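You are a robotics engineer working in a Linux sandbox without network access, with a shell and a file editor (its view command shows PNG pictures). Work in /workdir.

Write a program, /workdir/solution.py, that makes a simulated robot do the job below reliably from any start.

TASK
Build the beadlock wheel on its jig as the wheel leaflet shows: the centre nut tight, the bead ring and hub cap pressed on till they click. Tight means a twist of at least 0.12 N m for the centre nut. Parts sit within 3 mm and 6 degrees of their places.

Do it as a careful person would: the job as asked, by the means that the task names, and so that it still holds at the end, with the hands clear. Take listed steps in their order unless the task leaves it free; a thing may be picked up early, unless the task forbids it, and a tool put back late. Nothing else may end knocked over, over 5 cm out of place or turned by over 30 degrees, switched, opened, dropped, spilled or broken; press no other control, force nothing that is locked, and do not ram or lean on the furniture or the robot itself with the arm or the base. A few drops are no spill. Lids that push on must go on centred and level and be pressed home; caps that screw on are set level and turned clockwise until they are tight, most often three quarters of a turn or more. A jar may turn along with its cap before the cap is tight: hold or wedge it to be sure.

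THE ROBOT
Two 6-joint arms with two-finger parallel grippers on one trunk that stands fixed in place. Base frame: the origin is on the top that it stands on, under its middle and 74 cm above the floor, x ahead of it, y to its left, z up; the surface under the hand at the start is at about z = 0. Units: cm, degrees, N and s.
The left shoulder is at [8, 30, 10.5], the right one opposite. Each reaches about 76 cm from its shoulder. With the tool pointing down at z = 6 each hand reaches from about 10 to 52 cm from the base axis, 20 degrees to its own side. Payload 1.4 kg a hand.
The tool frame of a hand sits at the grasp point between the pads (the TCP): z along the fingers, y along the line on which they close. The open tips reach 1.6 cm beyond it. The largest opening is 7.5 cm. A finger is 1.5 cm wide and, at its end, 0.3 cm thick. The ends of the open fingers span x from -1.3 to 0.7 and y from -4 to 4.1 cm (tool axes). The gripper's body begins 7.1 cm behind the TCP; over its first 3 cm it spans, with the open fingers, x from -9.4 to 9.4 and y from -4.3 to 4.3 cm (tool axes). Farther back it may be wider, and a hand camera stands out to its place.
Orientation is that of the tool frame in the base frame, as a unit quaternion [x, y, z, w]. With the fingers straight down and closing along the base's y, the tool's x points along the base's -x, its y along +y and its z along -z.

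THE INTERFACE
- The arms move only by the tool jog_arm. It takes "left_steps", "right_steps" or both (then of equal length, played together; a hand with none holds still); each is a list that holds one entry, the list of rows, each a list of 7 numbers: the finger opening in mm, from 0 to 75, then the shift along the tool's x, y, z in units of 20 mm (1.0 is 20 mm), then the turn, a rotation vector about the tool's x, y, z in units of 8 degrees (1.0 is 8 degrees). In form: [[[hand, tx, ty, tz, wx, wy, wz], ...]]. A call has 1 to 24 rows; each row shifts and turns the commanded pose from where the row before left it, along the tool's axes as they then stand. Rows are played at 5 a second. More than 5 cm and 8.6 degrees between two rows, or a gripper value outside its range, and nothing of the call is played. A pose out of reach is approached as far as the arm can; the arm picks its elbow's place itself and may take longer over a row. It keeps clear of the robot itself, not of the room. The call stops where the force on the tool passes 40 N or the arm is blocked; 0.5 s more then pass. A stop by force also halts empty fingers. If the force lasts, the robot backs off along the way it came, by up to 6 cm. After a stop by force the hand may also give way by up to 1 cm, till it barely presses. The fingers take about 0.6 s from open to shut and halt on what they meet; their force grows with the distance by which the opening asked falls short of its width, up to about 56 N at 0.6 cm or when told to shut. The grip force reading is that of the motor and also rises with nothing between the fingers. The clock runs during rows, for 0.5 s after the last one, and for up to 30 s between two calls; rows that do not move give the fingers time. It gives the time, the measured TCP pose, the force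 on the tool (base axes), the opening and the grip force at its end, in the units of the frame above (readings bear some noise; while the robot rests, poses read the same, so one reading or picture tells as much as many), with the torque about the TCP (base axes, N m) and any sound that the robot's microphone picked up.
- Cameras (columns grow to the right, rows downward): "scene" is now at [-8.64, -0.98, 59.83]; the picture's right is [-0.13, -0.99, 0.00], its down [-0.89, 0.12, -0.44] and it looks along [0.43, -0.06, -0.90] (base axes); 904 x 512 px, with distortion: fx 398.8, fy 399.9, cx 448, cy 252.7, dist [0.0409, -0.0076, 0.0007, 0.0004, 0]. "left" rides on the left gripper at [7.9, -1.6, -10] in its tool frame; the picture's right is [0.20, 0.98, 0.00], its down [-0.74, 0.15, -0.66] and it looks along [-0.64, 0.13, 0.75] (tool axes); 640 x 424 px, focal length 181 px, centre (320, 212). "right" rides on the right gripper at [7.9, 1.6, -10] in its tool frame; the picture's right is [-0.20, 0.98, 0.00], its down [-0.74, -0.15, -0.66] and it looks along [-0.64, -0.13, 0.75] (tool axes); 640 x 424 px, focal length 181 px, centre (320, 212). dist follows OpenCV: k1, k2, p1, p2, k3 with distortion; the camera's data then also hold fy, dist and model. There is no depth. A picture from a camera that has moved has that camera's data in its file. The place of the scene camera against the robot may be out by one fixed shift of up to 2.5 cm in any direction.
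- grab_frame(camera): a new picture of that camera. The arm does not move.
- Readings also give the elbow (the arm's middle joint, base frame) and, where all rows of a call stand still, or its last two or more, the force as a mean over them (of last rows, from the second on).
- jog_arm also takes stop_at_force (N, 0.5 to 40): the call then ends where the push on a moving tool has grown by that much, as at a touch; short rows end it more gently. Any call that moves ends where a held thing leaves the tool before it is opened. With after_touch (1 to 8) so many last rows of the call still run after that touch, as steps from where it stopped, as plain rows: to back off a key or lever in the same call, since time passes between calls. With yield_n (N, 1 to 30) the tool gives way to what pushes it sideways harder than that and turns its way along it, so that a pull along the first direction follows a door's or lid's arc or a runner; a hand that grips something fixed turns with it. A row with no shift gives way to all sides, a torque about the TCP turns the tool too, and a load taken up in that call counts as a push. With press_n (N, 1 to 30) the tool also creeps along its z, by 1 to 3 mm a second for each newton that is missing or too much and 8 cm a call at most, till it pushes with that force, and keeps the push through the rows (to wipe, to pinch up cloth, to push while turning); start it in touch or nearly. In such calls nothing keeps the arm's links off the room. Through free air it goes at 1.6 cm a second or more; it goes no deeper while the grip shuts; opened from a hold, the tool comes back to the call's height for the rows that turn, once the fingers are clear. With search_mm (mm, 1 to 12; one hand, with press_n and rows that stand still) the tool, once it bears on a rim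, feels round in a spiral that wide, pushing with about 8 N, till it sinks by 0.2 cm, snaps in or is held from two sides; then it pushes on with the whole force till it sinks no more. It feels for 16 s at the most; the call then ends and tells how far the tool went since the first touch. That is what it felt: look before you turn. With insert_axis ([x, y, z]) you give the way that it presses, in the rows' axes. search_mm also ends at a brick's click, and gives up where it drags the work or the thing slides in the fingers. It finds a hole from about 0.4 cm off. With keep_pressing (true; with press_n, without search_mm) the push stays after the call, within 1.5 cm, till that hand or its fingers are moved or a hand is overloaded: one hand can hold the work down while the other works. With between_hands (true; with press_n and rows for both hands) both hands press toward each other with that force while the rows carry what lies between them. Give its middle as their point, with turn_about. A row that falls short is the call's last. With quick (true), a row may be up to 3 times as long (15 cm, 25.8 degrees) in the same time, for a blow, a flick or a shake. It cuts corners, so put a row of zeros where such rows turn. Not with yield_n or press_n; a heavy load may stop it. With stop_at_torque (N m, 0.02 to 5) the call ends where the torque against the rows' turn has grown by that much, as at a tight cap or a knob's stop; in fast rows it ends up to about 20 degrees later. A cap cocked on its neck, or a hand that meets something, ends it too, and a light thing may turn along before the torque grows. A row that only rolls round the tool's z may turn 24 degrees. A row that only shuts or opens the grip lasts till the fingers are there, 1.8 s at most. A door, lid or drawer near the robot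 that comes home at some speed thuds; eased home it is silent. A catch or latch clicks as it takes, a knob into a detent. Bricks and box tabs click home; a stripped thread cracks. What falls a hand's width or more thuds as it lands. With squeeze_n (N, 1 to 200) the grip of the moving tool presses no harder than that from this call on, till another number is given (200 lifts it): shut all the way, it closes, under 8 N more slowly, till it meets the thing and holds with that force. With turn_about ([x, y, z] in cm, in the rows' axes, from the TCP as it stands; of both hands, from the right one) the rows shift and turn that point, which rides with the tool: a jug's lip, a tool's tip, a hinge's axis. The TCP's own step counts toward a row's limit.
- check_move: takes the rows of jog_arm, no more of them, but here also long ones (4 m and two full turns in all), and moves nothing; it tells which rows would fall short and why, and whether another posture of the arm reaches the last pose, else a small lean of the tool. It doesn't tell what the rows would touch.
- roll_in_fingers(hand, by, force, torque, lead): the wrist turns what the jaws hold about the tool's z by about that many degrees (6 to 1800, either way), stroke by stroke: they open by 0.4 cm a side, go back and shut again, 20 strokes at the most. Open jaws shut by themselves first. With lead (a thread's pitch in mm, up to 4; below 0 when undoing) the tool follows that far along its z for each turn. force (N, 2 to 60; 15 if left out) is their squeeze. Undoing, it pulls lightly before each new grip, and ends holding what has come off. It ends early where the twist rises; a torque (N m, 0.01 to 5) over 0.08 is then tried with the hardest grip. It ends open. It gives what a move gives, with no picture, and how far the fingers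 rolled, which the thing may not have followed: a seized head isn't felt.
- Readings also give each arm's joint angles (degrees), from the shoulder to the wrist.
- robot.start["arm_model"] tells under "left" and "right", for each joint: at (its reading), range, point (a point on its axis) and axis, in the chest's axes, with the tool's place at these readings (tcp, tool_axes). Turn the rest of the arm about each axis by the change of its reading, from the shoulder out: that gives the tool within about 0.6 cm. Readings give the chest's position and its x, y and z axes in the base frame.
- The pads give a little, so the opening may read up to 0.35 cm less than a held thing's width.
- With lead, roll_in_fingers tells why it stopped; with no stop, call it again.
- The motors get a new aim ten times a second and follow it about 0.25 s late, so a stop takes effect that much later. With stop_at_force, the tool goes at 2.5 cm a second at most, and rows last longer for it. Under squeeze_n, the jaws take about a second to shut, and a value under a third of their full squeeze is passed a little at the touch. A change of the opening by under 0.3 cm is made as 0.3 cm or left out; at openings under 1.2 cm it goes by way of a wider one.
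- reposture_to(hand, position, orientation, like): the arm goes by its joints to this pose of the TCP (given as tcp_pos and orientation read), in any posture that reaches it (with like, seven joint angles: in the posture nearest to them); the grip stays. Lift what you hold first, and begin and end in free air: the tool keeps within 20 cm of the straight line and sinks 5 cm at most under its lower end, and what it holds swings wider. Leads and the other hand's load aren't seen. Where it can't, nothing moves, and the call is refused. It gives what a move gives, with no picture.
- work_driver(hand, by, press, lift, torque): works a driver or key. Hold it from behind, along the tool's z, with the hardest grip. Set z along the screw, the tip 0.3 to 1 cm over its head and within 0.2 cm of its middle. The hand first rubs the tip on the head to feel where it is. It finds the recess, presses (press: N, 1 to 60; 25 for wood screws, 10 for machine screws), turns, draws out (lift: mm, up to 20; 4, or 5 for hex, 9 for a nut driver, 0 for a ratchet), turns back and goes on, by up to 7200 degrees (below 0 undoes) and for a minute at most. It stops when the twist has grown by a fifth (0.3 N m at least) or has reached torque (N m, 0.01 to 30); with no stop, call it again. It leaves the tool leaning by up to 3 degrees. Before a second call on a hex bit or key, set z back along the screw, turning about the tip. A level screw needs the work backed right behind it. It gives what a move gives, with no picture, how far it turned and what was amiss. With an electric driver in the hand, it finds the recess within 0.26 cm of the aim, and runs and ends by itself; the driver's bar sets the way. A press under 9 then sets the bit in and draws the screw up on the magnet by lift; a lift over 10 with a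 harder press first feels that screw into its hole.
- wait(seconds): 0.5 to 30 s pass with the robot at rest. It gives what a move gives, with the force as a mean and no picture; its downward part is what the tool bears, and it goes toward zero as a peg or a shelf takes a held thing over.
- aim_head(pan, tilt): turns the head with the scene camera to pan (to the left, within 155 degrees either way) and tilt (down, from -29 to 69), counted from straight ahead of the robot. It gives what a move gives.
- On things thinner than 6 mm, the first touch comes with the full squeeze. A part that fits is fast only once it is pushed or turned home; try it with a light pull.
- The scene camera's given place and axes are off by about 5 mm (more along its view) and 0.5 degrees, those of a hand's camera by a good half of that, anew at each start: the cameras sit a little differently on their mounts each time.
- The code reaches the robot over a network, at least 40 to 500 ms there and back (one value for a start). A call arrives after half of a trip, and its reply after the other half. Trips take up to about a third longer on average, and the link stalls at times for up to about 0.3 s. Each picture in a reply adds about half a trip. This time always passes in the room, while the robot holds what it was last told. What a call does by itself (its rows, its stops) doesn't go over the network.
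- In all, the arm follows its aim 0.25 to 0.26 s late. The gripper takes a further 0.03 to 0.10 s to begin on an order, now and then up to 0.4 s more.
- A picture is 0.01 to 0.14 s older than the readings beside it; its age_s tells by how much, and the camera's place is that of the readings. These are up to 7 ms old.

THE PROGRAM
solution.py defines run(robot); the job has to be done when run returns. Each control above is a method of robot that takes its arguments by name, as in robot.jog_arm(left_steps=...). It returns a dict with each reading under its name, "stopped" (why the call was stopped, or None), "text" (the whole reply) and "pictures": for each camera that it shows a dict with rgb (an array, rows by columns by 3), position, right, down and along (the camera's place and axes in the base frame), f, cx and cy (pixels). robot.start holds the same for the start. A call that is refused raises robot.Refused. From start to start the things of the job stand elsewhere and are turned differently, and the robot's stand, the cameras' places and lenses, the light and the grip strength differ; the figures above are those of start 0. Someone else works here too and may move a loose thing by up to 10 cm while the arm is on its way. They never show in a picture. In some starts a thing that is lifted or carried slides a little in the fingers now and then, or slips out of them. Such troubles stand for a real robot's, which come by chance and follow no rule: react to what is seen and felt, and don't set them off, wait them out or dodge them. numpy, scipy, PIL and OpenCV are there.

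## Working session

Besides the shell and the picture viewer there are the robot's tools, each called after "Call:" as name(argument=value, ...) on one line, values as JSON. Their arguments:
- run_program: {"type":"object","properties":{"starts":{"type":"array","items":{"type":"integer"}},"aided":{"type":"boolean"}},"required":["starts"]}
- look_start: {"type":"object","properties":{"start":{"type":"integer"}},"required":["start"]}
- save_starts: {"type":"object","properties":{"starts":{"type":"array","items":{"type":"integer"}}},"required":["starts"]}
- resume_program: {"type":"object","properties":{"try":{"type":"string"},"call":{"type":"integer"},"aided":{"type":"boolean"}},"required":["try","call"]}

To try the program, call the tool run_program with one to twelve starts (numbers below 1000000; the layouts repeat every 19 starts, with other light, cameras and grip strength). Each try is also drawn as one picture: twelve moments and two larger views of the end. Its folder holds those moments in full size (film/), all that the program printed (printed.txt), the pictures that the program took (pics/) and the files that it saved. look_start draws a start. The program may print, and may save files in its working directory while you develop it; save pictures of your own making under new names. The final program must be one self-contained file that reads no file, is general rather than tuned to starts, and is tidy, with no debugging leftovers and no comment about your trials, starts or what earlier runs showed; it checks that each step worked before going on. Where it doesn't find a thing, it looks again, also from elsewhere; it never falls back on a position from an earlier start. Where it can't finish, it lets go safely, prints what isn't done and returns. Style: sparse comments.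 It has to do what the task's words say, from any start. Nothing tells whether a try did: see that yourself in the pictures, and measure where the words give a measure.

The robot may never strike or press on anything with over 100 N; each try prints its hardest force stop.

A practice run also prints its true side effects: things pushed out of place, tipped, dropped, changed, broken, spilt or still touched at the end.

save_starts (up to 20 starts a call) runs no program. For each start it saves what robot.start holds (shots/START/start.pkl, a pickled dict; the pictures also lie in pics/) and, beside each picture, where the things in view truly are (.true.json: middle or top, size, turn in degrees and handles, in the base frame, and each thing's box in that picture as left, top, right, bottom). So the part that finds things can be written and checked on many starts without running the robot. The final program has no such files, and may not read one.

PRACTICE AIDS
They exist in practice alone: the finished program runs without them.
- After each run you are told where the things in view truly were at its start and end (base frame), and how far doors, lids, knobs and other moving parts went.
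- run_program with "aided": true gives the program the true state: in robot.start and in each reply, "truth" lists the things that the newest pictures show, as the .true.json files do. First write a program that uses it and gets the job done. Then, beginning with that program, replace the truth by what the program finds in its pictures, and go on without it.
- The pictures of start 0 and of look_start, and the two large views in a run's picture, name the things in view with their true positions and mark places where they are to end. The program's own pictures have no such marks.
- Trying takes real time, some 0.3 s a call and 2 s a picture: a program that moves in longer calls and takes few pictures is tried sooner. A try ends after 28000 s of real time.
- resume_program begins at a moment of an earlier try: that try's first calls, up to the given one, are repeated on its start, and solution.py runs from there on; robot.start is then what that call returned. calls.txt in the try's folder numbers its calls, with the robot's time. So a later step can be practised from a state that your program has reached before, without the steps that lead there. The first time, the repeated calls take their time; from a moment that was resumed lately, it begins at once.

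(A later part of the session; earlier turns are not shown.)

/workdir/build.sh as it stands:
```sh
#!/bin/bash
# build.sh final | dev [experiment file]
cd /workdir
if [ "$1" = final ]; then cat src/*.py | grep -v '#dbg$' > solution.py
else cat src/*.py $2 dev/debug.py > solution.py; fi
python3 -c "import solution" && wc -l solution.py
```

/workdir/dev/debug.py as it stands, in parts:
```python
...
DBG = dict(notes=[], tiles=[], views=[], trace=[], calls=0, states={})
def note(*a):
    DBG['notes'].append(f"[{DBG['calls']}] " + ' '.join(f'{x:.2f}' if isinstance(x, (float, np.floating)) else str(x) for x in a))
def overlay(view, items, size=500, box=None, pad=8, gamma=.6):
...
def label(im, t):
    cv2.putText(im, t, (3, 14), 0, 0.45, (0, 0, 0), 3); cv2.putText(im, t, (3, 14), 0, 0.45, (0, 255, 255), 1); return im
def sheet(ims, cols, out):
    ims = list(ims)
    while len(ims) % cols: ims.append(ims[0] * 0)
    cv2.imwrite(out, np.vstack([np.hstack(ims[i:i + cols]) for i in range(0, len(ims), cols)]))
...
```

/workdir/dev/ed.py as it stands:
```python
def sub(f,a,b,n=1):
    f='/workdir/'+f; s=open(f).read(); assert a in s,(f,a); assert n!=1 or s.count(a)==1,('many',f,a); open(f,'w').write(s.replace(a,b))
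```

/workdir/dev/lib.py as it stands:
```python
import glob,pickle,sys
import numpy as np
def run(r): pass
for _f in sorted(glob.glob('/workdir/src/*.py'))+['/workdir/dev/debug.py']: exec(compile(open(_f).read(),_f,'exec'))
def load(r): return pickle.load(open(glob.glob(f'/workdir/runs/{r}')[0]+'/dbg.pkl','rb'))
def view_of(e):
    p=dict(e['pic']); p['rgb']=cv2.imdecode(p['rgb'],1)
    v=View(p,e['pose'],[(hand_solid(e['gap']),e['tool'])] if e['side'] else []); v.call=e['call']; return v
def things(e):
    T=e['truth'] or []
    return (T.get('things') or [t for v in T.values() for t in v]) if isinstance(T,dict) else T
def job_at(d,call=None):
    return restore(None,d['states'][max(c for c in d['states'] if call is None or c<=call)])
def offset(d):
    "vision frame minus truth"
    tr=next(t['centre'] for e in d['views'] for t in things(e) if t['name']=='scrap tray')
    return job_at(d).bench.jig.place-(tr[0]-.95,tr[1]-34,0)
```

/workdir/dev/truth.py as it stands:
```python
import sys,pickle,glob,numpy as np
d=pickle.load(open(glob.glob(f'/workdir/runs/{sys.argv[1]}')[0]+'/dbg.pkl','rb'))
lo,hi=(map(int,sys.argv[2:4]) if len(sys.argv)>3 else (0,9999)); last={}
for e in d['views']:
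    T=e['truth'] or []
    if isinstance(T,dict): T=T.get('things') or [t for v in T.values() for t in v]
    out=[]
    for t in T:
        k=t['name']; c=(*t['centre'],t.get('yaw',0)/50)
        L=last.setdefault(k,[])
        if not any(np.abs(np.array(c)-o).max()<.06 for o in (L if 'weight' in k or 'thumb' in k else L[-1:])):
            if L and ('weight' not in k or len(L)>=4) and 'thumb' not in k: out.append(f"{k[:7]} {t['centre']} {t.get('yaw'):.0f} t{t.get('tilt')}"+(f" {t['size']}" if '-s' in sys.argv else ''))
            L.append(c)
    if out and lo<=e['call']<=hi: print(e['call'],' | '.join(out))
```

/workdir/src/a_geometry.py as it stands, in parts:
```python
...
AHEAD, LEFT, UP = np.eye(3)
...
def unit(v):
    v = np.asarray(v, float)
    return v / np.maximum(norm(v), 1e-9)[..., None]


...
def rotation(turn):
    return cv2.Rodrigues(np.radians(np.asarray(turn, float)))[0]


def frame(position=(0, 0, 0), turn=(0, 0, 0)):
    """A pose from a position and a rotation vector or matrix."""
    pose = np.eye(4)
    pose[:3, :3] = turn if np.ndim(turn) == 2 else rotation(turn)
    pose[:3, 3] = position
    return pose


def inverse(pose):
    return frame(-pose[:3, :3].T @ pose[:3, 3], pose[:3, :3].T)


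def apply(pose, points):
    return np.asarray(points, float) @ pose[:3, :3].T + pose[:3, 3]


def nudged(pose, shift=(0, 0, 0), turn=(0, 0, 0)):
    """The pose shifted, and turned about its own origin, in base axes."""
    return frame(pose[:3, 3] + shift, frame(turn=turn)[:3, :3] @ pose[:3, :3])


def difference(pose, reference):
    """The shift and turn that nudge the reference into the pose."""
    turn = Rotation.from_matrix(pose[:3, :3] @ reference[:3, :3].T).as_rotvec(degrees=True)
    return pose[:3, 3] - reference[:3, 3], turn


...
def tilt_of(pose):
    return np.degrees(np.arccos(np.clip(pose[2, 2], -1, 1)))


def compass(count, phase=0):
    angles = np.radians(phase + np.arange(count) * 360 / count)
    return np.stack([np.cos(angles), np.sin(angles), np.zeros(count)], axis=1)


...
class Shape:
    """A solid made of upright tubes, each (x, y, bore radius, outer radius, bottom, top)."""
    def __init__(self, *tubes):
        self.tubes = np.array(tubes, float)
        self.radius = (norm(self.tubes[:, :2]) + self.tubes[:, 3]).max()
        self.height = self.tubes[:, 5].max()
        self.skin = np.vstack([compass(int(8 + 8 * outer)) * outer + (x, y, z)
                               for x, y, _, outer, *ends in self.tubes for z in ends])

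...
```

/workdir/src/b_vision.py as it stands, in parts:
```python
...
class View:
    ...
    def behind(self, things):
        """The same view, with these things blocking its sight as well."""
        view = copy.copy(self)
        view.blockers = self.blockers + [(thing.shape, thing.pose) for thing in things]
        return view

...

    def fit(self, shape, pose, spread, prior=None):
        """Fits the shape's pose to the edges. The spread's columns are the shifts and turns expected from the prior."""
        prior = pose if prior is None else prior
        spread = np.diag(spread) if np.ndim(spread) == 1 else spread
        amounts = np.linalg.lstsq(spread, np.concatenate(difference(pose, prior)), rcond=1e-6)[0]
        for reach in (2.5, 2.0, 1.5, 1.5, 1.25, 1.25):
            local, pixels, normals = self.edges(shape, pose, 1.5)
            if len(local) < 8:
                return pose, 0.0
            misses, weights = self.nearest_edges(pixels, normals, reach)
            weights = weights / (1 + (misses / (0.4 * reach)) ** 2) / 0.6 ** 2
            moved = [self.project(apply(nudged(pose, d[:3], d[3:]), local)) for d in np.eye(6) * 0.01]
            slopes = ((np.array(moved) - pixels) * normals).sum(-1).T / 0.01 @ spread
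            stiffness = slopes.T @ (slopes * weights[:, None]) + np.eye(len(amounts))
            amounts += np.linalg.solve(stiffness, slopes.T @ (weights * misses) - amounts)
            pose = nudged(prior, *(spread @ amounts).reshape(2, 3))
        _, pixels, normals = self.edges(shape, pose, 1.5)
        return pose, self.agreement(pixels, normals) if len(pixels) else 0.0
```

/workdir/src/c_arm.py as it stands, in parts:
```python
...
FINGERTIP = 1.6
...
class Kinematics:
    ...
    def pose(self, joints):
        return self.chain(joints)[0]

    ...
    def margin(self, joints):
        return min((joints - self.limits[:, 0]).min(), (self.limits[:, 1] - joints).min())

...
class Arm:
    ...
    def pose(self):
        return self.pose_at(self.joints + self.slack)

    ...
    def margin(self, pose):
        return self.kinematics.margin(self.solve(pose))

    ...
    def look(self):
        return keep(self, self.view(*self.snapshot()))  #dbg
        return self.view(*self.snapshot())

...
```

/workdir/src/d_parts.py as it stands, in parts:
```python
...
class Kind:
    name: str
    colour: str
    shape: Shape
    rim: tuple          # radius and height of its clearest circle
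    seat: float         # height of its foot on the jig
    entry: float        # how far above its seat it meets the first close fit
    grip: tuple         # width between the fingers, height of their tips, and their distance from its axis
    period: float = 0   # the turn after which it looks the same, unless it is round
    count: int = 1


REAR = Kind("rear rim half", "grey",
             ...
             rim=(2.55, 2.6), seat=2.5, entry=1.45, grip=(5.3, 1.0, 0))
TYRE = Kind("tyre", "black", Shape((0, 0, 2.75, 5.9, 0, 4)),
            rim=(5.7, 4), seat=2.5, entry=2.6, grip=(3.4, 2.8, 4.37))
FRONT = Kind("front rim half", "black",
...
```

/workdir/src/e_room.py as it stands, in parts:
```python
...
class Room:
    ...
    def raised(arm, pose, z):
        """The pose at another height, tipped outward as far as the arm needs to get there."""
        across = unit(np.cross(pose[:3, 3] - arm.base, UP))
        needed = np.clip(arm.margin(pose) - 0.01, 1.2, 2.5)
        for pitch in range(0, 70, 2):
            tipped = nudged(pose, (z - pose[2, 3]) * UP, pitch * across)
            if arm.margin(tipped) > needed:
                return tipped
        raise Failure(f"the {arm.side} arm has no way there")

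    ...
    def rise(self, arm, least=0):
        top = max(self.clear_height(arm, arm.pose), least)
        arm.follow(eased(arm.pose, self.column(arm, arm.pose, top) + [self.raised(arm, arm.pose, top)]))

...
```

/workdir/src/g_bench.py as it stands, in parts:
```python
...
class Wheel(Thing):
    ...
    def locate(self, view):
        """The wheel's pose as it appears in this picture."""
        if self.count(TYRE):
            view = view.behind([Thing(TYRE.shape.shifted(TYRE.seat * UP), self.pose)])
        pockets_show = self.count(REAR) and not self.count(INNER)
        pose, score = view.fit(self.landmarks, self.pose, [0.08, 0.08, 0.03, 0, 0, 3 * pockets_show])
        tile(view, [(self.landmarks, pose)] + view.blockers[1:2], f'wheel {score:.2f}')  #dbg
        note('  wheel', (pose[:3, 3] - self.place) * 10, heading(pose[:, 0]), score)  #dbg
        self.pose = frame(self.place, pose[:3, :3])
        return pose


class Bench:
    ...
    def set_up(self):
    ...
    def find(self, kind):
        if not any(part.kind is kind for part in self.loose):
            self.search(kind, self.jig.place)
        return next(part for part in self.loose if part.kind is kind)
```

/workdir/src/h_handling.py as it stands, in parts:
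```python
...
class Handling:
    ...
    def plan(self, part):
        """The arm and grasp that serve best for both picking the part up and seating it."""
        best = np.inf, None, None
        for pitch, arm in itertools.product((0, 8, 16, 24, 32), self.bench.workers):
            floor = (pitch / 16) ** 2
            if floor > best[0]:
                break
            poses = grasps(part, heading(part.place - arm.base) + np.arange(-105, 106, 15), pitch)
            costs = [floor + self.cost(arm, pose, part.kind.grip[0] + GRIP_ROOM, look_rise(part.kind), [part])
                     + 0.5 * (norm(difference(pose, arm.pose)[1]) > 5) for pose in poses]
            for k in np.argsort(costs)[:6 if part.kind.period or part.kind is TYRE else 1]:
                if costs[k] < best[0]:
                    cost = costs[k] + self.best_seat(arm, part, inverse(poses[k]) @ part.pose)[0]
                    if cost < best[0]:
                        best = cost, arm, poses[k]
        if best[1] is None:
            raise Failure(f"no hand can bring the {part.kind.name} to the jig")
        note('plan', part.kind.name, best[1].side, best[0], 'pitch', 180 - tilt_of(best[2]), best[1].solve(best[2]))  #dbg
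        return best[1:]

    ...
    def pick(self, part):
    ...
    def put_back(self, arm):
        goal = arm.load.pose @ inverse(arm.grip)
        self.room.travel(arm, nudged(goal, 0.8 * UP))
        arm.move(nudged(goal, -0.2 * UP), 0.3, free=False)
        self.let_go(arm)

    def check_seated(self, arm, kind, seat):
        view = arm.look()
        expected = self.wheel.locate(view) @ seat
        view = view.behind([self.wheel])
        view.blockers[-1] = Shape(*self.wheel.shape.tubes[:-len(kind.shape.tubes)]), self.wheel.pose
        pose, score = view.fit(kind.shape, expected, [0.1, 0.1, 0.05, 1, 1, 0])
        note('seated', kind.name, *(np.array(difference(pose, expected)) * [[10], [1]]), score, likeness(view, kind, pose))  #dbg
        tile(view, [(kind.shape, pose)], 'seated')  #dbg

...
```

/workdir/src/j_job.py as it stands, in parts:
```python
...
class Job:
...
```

View /workdir/v/a.png

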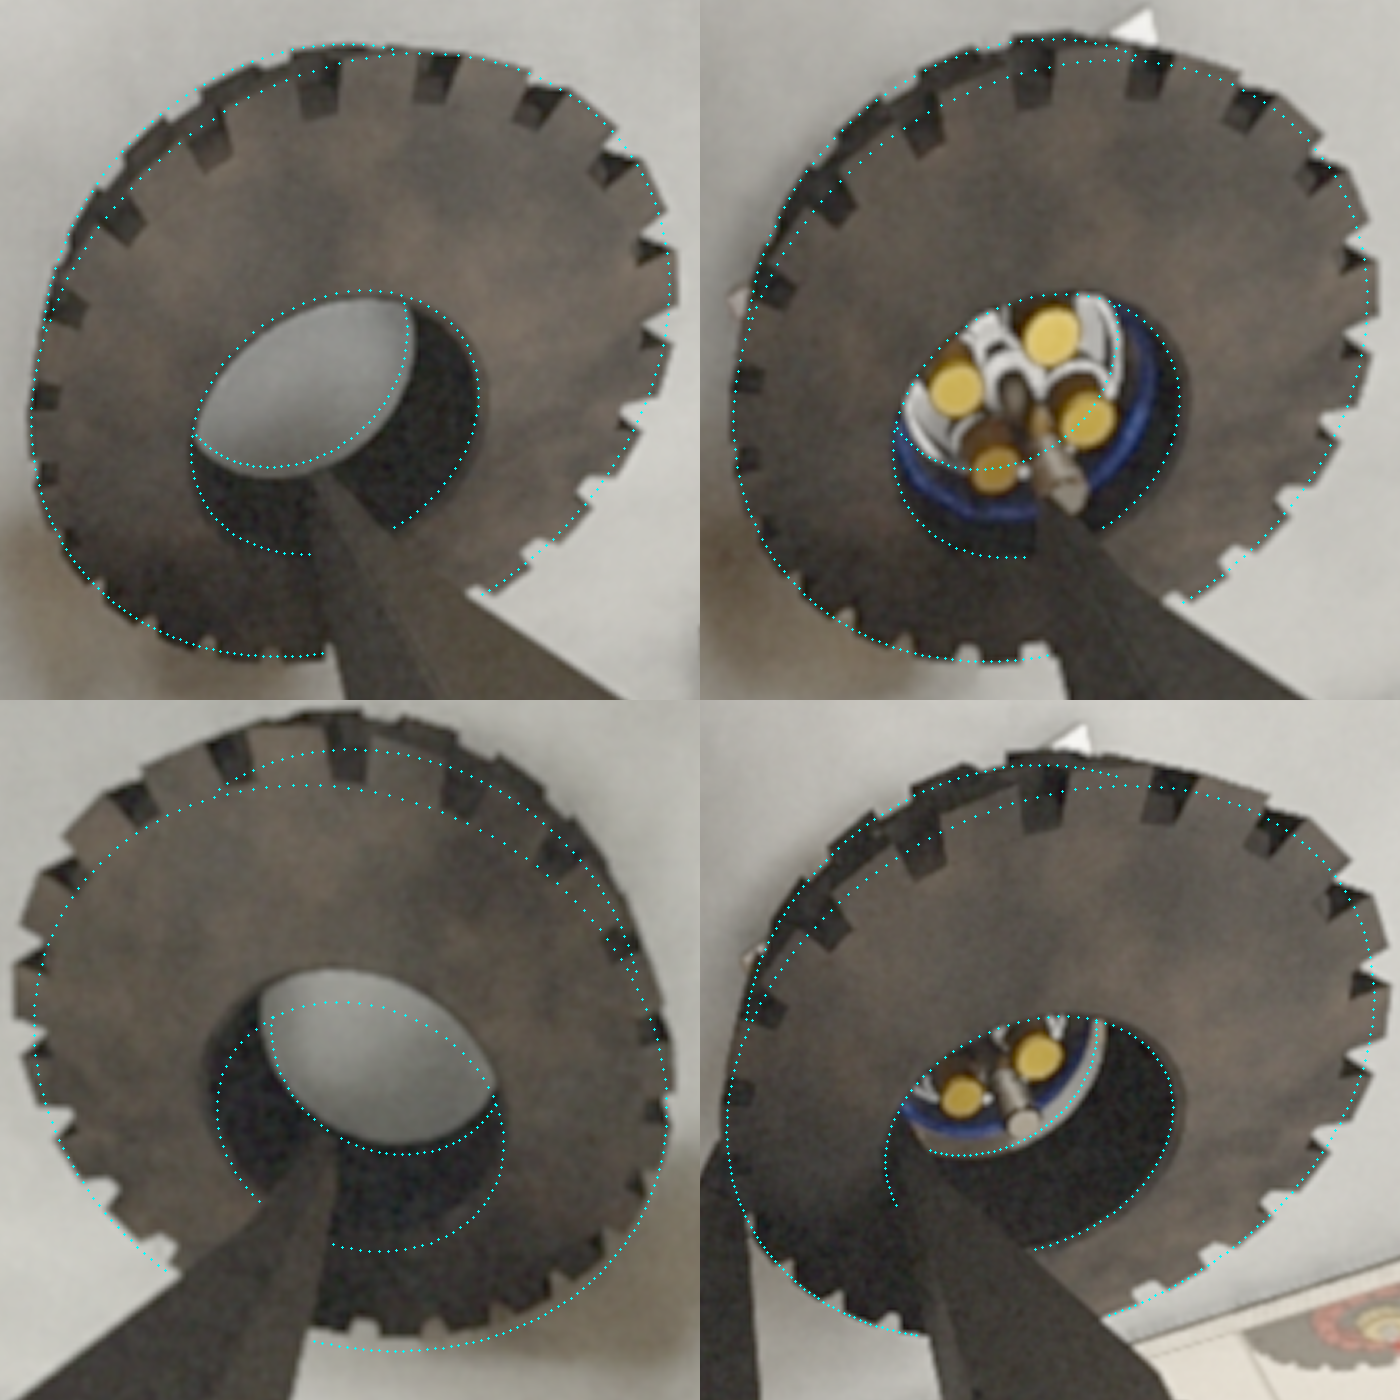

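```bash
cd /workdir/dev; python3 - <<'E'
from ed import sub
sub('src/d_parts.py','Shape((0, 0, 2.75, 5.9, 0, 4)),','Shape((0, 0, 3, 5.97, 0, 4), (0, 0, 2.75, 3.1, 0.3, 3.7)),')
sub('src/b_vision.py','def fit(self, shape, pose, spread, prior=None):','def fit(self, shape, pose, spread, prior=None, widest=2.5):')
sub('src/b_vision.py','for reach in (2.5, 2.0, 1.5, 1.5, 1.25, 1.25):','for reach in (reach for reach in (12, 9, 7, 5, 3.5, 2.5, 2.0, 1.5, 1.5, 1.25, 1.25) if reach <= widest):')
E
cat > t.py <<'E'
from lib import *
ims=[]
for r,cs in (('024_start1',[139]),('024_start0',[172,183,216,225]),('024_start4',[175,241,253]),('024_start2',[183])):
  d=load(r)
  for c in cs:
    e=next(e for e in d['views'] if e['call']==c); v=view_of(e); t=next(t for t in things(e) if 'tyre' in t['name'])
    ex=e['tool']@e['grip']; ex=frame(ex[:3,3],e['tool'][:3,:3]@np.diag([-1,1,-1]))
    best=None
    for k in range(12):
        g=np.random.default_rng(k).normal(size=6)*[.3,.3,.3,5,5,0]*(k>0)
        p,s=v.fit(TYRE.shape,nudged(ex,g[:3],g[3:]),[.5,.5,.5,8,8,0],ex,12)
        if best is None or s>best[1]: best=p,s,k
    p,s,k=best; L=inverse(e['tool'])@p
    print(r,c,e['side'],'axis in tool',np.degrees(L[:2,2]),'top',apply(L,4*UP),round(s,2),k,'true tilt',t['tilt'],round(tilt_of(p),1),'err',apply(p,2*UP)-t['centre']-offset(d), 'toolpitch',round(180-tilt_of(e['tool'])))
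    ims.append(label(overlay(v,[(TYRE.shape,p)],400,gamma=.5),str(c)))
sheet(ims,3,'/workdir/v/a.png')
E
python3 t.py
```

```text
024_start1 139 right axis in tool [-0.42 -0.64] top [-0.07  4.25  0.27] 0.4 9 true tilt 1 0.6 err [-0.14  0.07  0.11] toolpitch 0
024_start0 172 left axis in tool [-8.2   4.31] top [-0.31 -4.23 -0.32] 0.36 5 true tilt 10 9.4 err [-0.09  0.12  0.12] toolpitch 0
024_start0 183 left axis in tool [-8.65  4.28] top [-0.31 -4.22 -0.31] 0.27 5 true tilt 9 9.4 err [-0.18  0.18  0.13] toolpitch 1
024_start0 216 left axis in tool [-9.24  6.06] top [-0.35 -4.21 -0.46] 0.37 5 true tilt 7 5.5 err [ 0.12  0.15 -0.02] toolpitch 6
024_start0 225 left axis in tool [-12.53   3.8 ] top [-0.25 -4.25 -0.06] 0.19 5 true tilt 19 14.2 err [-0.16  0.07 -0.15] toolpitch 1
024_start4 175 left axis in tool [-9.16  4.81] top [-0.5  -4.24 -0.34] 0.41 3 true tilt 5 5.4 err [-0.16 -0.06  0.01] toolpitch 6
024_start4 241 left axis in tool [-11.72   3.04] top [-0.29 -4.32  0.29] 0.28 5 true tilt 13 12.0 err [-0.12  0.16 -0.01] toolpitch 0
024_start4 253 left axis in tool [-9.02  3.59] top [-0.16 -4.29  0.21] 0.26 9 true tilt 9 8.7 err [-0.11  0.16  0.1 ] toolpitch 1
024_start2 183 left axis in tool [-4.93  6.27] top [-0.38 -4.21 -0.37] 0.39 3 true tilt 11 10.7 err [ 0.16  0.26 -0.04] toolpitch 3
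```

```bash
cd /workdir/dev; python3 - <<'E'
from ed import sub
sub('src/a_geometry.py','''        self.skin = np.vstack([compass(int(8 + 8 * outer)) * outer + (x, y, z)
                               for x, y, _, outer, *ends in self.tubes for z in ends])''','''        self.skin = np.vstack([compass(int(8 + 8 * radius)) * radius + (x, y, z) for x, y, bore, outer, *ends in self.tubes
                               for z in ends for radius in np.arange(outer, bore, -0.9)])''')
sub('src/e_room.py','''        across = unit(np.cross(pose[:3, 3] - arm.base, UP))
        needed = np.clip(arm.margin(pose) - 0.01, 1.2, 2.5)
        for pitch in range(0, 70, 2):
            tipped = nudged(pose, (z - pose[2, 3]) * UP, pitch * across)
''','''        across = unit(np.cross(pose[:3, 3] - arm.base, UP))
        needed = np.clip(arm.margin(pose) - 0.01, 1.2, 2.5)
        lever = pose[:3, :3] @ (FINGERTIP * UP if arm.load is None else arm.grip[:3, 3])
        for pitch in range(0, 70, 2):
            swing = (rotation(pitch * across) @ lever - lever) * (1, 1, 0)
            tipped = nudged(pose, (z - pose[2, 3]) * UP - swing, pitch * across)
''')
sub('src/e_room.py','''"""The pose at another height, tipped outward as far as the arm needs to get there."""''','''"""The pose at another height, tipped outward as far as the arm needs, with its load over the same spot."""''')
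sub('src/d_parts.py','''    count: int = 1
''','''    count: int = 1
    lean: float = 0     # the best pitch of the fingers
''')
sub('src/d_parts.py','grip=(3.4, 2.8, 4.37))','grip=(3.4, 2.8, 4.37), lean=16)')
sub('src/h_handling.py','''        for pitch, arm in itertools.product((0, 8, 16, 24, 32), self.bench.workers):
            floor = (pitch / 16) ** 2
''','''        for pitch, arm in itertools.product(range(part.kind.lean, 33, 8), self.bench.workers):
            floor = ((pitch - part.kind.lean) / 16) ** 2
''')
E
cat > ../exp/tyre.py <<'E'

def _build(self):
    self.bench.set_up(); h=Handling(self.bench); part=self.bench.find(TYRE)
    for lean,tips in ((16,2.8),(24,2.8),(8,2.8),(0,3.1),(16,3.1),(16,2.5),(20,2.65),(0,2.8)):
        TYRE.lean=lean; TYRE.grip=(3.4,tips,4.37)
        arm=h.pick(part); g=arm.pose; self.room.rise(arm,g[2,3]+4); v=arm.look()
        T=DBG['truth']; T=(T.get('things') or [t for x in T.values() for t in x]) if isinstance(T,dict) else T
        t=next(t for t in T if 'tyre' in t['name'])
        ex=arm.pose@arm.grip; fits=[]
        for k in range(8):
            r=np.random.default_rng(k).normal(size=6)*[.3,.3,.3,5,5,0]*(k>0)
            fits.append(v.fit(TYRE.shape,nudged(ex,r[:3],r[3:]),[.5,.5,.5,8,8,0],ex,12))
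        p,s=max(fits,key=lambda f:f[1]); L=inverse(arm.pose)@p
        note('RES',lean,tips,round(180-tilt_of(g)),'gap',arm.gap,*difference(L,arm.grip),s,'true',t['tilt'],'exp',tilt_of(ex))
        h.put_back(arm)
Job.build=_build
E
cd ..; ./build.sh dev exp/tyre.py
```

```text
1584 solution.py
```

Call:
run_program(starts=[0,2,4], aided=true)

```text
start 0: the program ran to its end; ended at 338 s after 150 calls; force stops 0; side effects: none; picture: runs/025_start0/film.png
truly, at the start (base frame, cm): rear rim half middle [32.8, 15.9, 3.3], turned -74.0 degrees; brass weight middle [32.5, -8.9, 1.1], turned 11.0 degrees; brass weight middle [34.1, -4.5, 1.1], turned -111.0 degrees; brass weight middle [18.6, 0.1, 1.1], turned -89.0 degrees; brass weight middle [34.2, -25.6, 1.1], turned -179.0 degrees; inner ring middle [9.7, 6.4, 1.3], turned -72.0 degrees; crawler tyre middle [45.9, 16.9, 2.0], turned -179.0 degrees; front rim half middle [39.4, 2.5, 1.0], turned -169.0 degrees; bead ring middle [48.2, 4.0, 0.5], turned 155.0 degrees; centre nut middle [12.5, -11.5, 0.5], turned -163.0 degrees; hub cap middle [41.9, -5.8, 0.6], turned -73.0 degrees; thumb nut middle [42.2, 36.9, 0.6], turned -90.0 degrees; thumb nut middle [42.2, 41.9, 0.6], turned -90.0 degrees; scrap tray middle [30.2, 37.9, 1.1], turned -90.0 degrees; gearbox cover middle [41.7, 52.4, 1.7], turned -90.0 degrees; gearbox leaflet middle [63.1, 53.4, 13.3], turned -90.0 degrees
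truly, at the end (base frame, cm): rear rim half middle [32.8, 15.9, 3.3], turned -74.0 degrees; brass weight middle [32.5, -8.9, 1.1], turned 11.0 degrees; brass weight middle [34.1, -4.5, 1.1], turned -111.0 degrees; brass weight middle [18.6, 0.1, 1.1], turned -89.0 degrees; brass weight middle [34.2, -25.6, 1.1], turned -179.0 degrees; inner ring middle [9.7, 6.4, 1.3], turned -72.0 degrees; crawler tyre middle [45.4, 18.7, 2.0], turned 179.0 degrees; front rim half middle [39.4, 2.5, 1.0], turned -169.0 degrees; bead ring middle [48.2, 4.0, 0.5], turned 155.0 degrees; centre nut middle [12.5, -11.5, 0.5], turned -163.0 degrees; hub cap middle [41.9, -5.8, 0.6], turned -73.0 degrees; thumb nut middle [42.2, 36.9, 0.6], turned -90.0 degrees; thumb nut middle [42.2, 41.9, 0.6], turned -90.0 degrees; scrap tray middle [30.2, 37.9, 1.1], turned -90.0 degrees; wheel leaflet middle [63.1, 2.9, 13.3], turned -90.0 degrees; gearbox cover middle [41.7, 52.4, 1.7], turned -90.0 degrees
calls 150 pics 37 cpu 34

start 2: the program ran to its end; ended at 325 s after 155 calls; force stops 0; side effects: none; picture: runs/025_start2/film.png
truly, at the start (base frame, cm): rear rim half middle [24.3, -11.2, 3.3], turned 50.0 degrees; brass weight middle [22.3, -1.3, 1.1], turned 158.0 degrees; brass weight middle [32.3, -4.3, 1.1], turned 96.0 degrees; brass weight middle [35.6, 12.2, 1.1], turned 177.0 degrees; brass weight middle [41.1, 13.5, 1.1], turned 42.0 degrees; inner ring middle [23.9, 14.0, 1.3], turned -82.0 degrees; crawler tyre middle [35.9, 22.9, 2.0], turned 82.0 degrees; front rim half middle [41.6, 1.3, 1.0], turned -82.0 degrees; bead ring middle [16.7, 5.1, 0.5], turned 43.0 degrees; centre nut middle [40.3, 9.2, 0.5], turned -20.0 degrees; hub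 cap middle [25.9, -19.9, 0.6], turned -166.0 degrees; thumb nut middle [42.2, 36.9, 0.6], turned -90.0 degrees; thumb nut middle [42.2, 41.9, 0.6], turned -90.0 degrees; scrap tray middle [30.2, 37.9, 1.1], turned -90.0 degrees; gearbox cover middle [41.7, 52.4, 1.7], turned -90.0 degrees; gearbox leaflet middle [63.1, 53.4, 13.3], turned -90.0 degrees
truly, at the end (base frame, cm): rear rim half middle [24.3, -11.2, 3.3], turned 50.0 degrees; brass weight middle [22.3, -1.3, 1.1], turned 158.0 degrees; brass weight middle [32.3, -4.3, 1.1], turned 96.0 degrees; brass weight middle [35.6, 12.2, 1.1], turned 177.0 degrees; brass weight middle [41.1, 13.5, 1.1], turned 42.0 degrees; inner ring middle [23.9, 14.0, 1.3], turned -82.0 degrees; crawler tyre middle [44.2, 25.3, 2.0], turned 76.0 degrees; front rim half middle [41.6, 1.3, 1.0], turned -82.0 degrees; bead ring middle [16.7, 5.1, 0.5], turned 43.0 degrees; centre nut middle [40.3, 9.2, 0.5], turned -20.0 degrees; hub cap middle [25.9, -19.9, 0.6], turned -166.0 degrees; thumb nut middle [42.2, 36.9, 0.6], turned -90.0 degrees; thumb nut middle [42.2, 41.9, 0.6], turned -90.0 degrees; scrap tray middle [30.2, 37.9, 1.1], turned -90.0 degrees; gearbox cover middle [41.7, 52.4, 1.7], turned -90.0 degrees; gearbox leaflet middle [63.1, 53.4, 13.3], turned -90.0 degrees
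calls 155 pics 38 cpu 36

start 4: the program ran to its end; ended at 272 s after 115 calls; force stops 0; side effects: none; picture: runs/025_start4/film.png
truly, at the start (base frame, cm): rear rim half middle [16.8, -18.3, 3.3], turned -143.0 degrees; brass weight middle [36.7, -10.8, 1.1], turned 14.0 degrees; brass weight middle [41.0, -13.5, 1.1], turned -80.0 degrees; brass weight middle [29.3, 7.8, 1.1], turned -10.0 degrees; brass weight middle [22.4, 8.5, 1.1], turned -174.0 degrees; inner ring middle [4.7, 10.9, 1.3], turned -80.0 degrees; crawler tyre middle [39.0, 4.3, 2.0], turned -173.0 degrees; front rim half middle [22.3, -31.4, 1.0], turned 86.0 degrees; bead ring middle [33.7, 20.1, 0.5], turned 139.0 degrees; centre nut middle [29.6, -17.8, 0.5], turned 65.0 degrees; hub cap middle [32.4, -13.6, 0.6], turned 43.0 degrees; thumb nut middle [37.2, 31.9, 0.6], turned -90.0 degrees; thumb nut middle [37.2, 36.9, 0.6], turned -90.0 degrees; scrap tray middle [25.2, 32.9, 1.1], turned -90.0 degrees; gearbox cover middle [36.7, 47.4, 1.7], turned -90.0 degrees; gearbox leaflet middle [58.1, 48.4, 13.3], turned -90.0 degrees
truly, at the end (base frame, cm): rear rim half middle [16.8, -18.3, 3.3], turned -143.0 degrees; brass weight middle [36.7, -10.8, 1.1], turned 14.0 degrees; brass weight middle [41.0, -13.5, 1.1], turned -80.0 degrees; brass weight middle [29.3, 7.8, 1.1], turned -10.0 degrees; brass weight middle [22.4, 8.5, 1.1], turned -174.0 degrees; inner ring middle [4.7, 10.9, 1.3], turned -80.0 degrees; crawler tyre middle [38.4, 2.6, 2.0], turned -169.0 degrees; front rim half middle [22.3, -31.4, 1.0], turned 86.0 degrees; bead ring middle [33.7, 20.1, 0.5], turned 139.0 degrees; centre nut middle [29.6, -17.8, 0.5], turned 65.0 degrees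; hub cap middle [32.4, -13.6, 0.6], turned 43.0 degrees; wheel leaflet middle [57.3, -5.9, 13.3], turned -90.0 degrees; scrap tray middle [25.2, 32.9, 1.1], turned -90.0 degrees; thumb nut middle [37.2, 31.9, 0.6], turned -90.0 degrees; thumb nut middle [37.2, 36.9, 0.6], turned -90.0 degrees; gearbox cover middle [36.7, 47.4, 1.7], turned -90.0 degrees
on.py", line 1580, in run
    try: _run(Spy(robot))
         ~~~~^^^^^^^^^^^^
  File "solution.py", line 1500, in run
    Job(robot).build()
    ~~~~~~~~~~~~~~~~^^
  File "solution.py", line 1506, in _build
    arm=h.pick(part); g=arm.pose; self.room.rise(arm,g[2,3]+4); v=arm.look()
                                  ~~~~~~~~~~~~~~^^^^^^^^^^^^^^
  File "solution.py", line 823, in rise
    arm.follow(eased(arm.pose, self.column(arm, arm.pose, top) + [self.raised(arm, arm.pose, top)]))
    ~~~~~~~~~~^^^^^^^^^^^^^^^^^^^^^^^^^^^^^^^^^^^^^^^^^^^^^^^^^^^^^^^^^^^^^^^^^^^^^^^^^^^^^^^^^^^^^^
  File "solution.py", line 535, in follow
    self.play(aims + [aim], **options)
    ~~~~~~~~~^^^^^^^^^^^^^^^^^^^^^^^^^
  File "solution.py", line 521, in play
    raise Stopped(trouble)
<run_path>.Stopped: stopped in row 7 (right hand): the held thing left the tool; the commanded pose is now the measured one

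calls 115 pics 30 cpu 31
```

```bash
cd /workdir; grep -h "RES \|STOP" runs/025_*/notes.txt
```

```text
[54] RES 16 2.80 16 gap 3.37 [ 0.    0.12 -0.35] [-0.9   1.91  0.23] 0.29 true 1 exp 1.57
[67] RES 24 2.80 24 gap 3.40 [ 0.02  0.07 -0.31] [ 0.02  1.65 -0.  ] 0.24 true 1 exp 1.01
[80] RES 8 2.80 8 gap 3.40 [-0.11  0.14 -0.12] [-0.11 -0.63  0.01] 0.33 true 1 exp 0.75
[93] RES 0 3.10 8 gap 3.37 [ 0.06  0.12 -0.17] [-0.33 -0.57  0.04] 0.35 true 1 exp 0.75
[105] RES 16 3.10 16 gap 3.27 [-0.03  0.13 -0.11] [-0.43 -0.69  0.12] 0.30 true 1 exp 1.28
[117] RES 16 2.50 16 gap 3.37 [-0.04  0.14 -0.22] [-0.04 -0.55  0.01] 0.31 true 1 exp 1.32
[130] RES 20 2.65 20 gap 3.33 [ 0.02  0.13 -0.28] [-0.29  1.89  0.1 ] 0.28 true 1 exp 0.88
[145] RES 0 2.80 0 gap 3.50 [-0.08  0.23 -0.12] [0.01 1.86 0.  ] 0.34 true 0 exp 0.26
[56] RES 16 2.80 16 gap 3.41 [-0.11  0.   -0.23] [ 0.44 -0.57 -0.12] 0.37 true 1 exp 0.95
[69] RES 24 2.80 24 gap 3.38 [0.23 0.04 0.01] [ 0.24  0.39 -0.1 ] 0.29 true 1 exp 1.13
[82] RES 8 2.80 8 gap 3.43 [-0.03  0.05 -0.  ] [ 0.33 -0.44 -0.05] 0.38 true 1 exp 0.87
[95] RES 0 3.10 8 gap 3.38 [-0.02  0.01 -0.01] [ 0.43 -0.26 -0.06] 0.39 true 1 exp 0.70
[111] RES 16 3.10 16 gap 3.25 [ 0.1   0.   -0.04] [ 0.85 -0.32 -0.23] 0.37 true 1 exp 0.85
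[123] RES 16 2.50 16 gap 3.35 [ 0.02  0.09 -0.11] [-0.32  2.26  0.09] 0.35 true 1 exp 1.21
[138] RES 20 2.65 20 gap 3.38 [0.09 0.09 0.02] [ 0.22 -0.24 -0.08] 0.33 true 1 exp 1.42
[150] RES 0 2.80 0 gap 3.38 [-0.23  0.1  -0.04] [-0.54  1.58 -0.  ] 0.35 true 1 exp 0.94
[55] RES 16 2.80 16 gap 3.44 [-0.04 -0.12 -0.31] [-0.22 -0.36  0.07] 0.34 true 1 exp 1.35
[70] RES 24 2.80 24 gap 3.31 [ 0.08  0.11 -0.14] [-0.35  2.58  0.14] 0.28 true 1 exp 0.96
[84] RES 8 2.80 16 gap 3.44 [-0.15 -0.16 -0.25] [-0.21  1.76  0.03] 0.35 true 1 exp 1.19
[99] RES 0 3.10 0 gap 3.47 [-0.13  0.13 -0.17] [-1.33  1.4  -0.01] 0.32 true 0 exp 0.47
[115] STOP stopped in row 7 (right hand): the held thing left the tool; the commanded pose is now the measured one [37.57  0.22  9.18] [-2.2  0.  -0.8] [-0.01  0.01 -0.02] 0.43
```

```bash
cd /workdir/dev; python3 - <<'E'
from ed import sub
sub('src/d_parts.py','''    lean: float = 0     # the best pitch of the fingers
''','')
sub('src/d_parts.py','grip=(3.4, 2.8, 4.37), lean=16)','grip=(3.4, 2.8, 4.3))')
sub('src/d_parts.py','5.97','6')
sub('src/h_handling.py','''        for pitch, arm in itertools.product(range(part.kind.lean, 33, 8), self.bench.workers):
            floor = ((pitch - part.kind.lean) / 16) ** 2
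''','''        for pitch, arm in itertools.product((0, 8, 16, 24, 32), self.bench.workers):
            floor = (pitch / 16) ** 2
''')
sub('src/g_bench.py','''        self.pose = frame(self.place, pose[:3, :3])
''','''        self.pose = frame(self.place, pose[:3, :3])
        self.score = score  #dbg
''')
sub('src/h_handling.py','''        view = view.behind([self.wheel])
        view.blockers[-1]''','''        if self.wheel.score < 0.08: raise RuntimeError('wheel gone')  #dbg
        view = view.behind([self.wheel])
        view.blockers[-1]''')
E
python3 mock.py 2>&1 | cut -c1-250; cd ..; ./build.sh dev
```

```text
0 lr re:l0 br:r0 br:r8 br:l0 br:r0 in:l0 ty:l0 fr:l8 be:l16 ce:l0 hu:r8 916 4
1 r re:r0 br:r0 br:r0 br:r0 br:r0 in:r0 ty:r0 fr:r0 be:r0 ce:r0 hu:r0 739 3
2 lr re:r0 br:l0 br:r0 br:l0 br:l0 in:l0 ty:l0 fr:l8 be:l0 ce:l0 hu:r8 841 4
3 lr re:l8 br:l8 br:r0 br:r8 br:l16 in:l0 ty:l0 fr:l0 be:l0 ce:l8 hu:r8 847 4
4 lr re:r0 br:r0 br:r0 br:l0 br:l0 in:l0 ty:l0 fr:r0 be:l0 ce:r0 hu:r0 832 4
5 lr re:l0 br:r0 br:l0 br:l0 br:r0 inner ring: the right arm's way is blocked ty:l0 fr:l0 be:r0 ce:r0 hu:l0 839 4
6 lr re:l0 br:r0 br:r0 br:l8 br:r0 in:l0 ty:l0 fr:r8 be:r0 ce:r0 hub cap: the left arm's way is blocked 886 5
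7 lr re:l0 br:l0 br:r0 br:r8 br:l0 in:l0 ty:l0 fr:l16 be:r8 ce:r8 hu:r8 847 4
8 lr re:l0 br:l16 br:l0 br:r0 br:r8 in:l0 ty:l0 fr:l0 be:r8 ce:l0 hu:l0 883 4
9 lr re:r0 br:r0 br:r8 br:l8 br:r0 in:l0 ty:l0 fr:r8 be:l0 ce:r8 hu:r8 963 4
10 lr re:r0 brass weight: the right arm has no way there br:r0 br:r0 br:r0 in:l0 ty:l0 fr:l8 be:r0 ce:r0 hu:r8 810 4
11 lr re:r0 br:r0 br:r0 br:r0 br:r0 in:r0 ty:r0 fr:r0 be:r0 ce:r0 hu:r0 744 4
12 lr re:r0 br:r0 br:r0 br:r0 br:r0 in:l8 ty:l8 fr:r0 be:r0 ce:r0 hu:r0 840 4
13 lr re:l0 br:l0 br:l0 br:r0 br:r0 in:l0 ty:l0 fr:r0 be:r0 ce:r0 hu:r0 828 4
14 lr re:l0 br:r0 br:r8 br:r8 br:r0 in:r0 ty:l0 fr:l0 be:r8 ce:l8 hu:r8 935 4
15 lr re:l0 br:l0 br:r0 br:l0 br:r8 in:r0 ty:l0 fr:l0 be:r8 ce:l0 hu:l8 906 4
16 lr re:l0 br:r0 br:r0 br:r8 br:l0 in:l0c17!-0.3 ty:l0 fr:l0 be:l0 ce:r8 hu:l0 876 4
17 lr re:r16 br:r0 br:r0 br:l0 br:l0 in:l0 ty:l0 fr:r8 be:l0 ce:l0 hu:l0 862 4
18 lr re:r8 br:r8 br:r0 br:r0 br:r0 in:l0 ty:l0 fr:l0 be:l0 ce:r24 hu:r8 906 4
1569 solution.py
```

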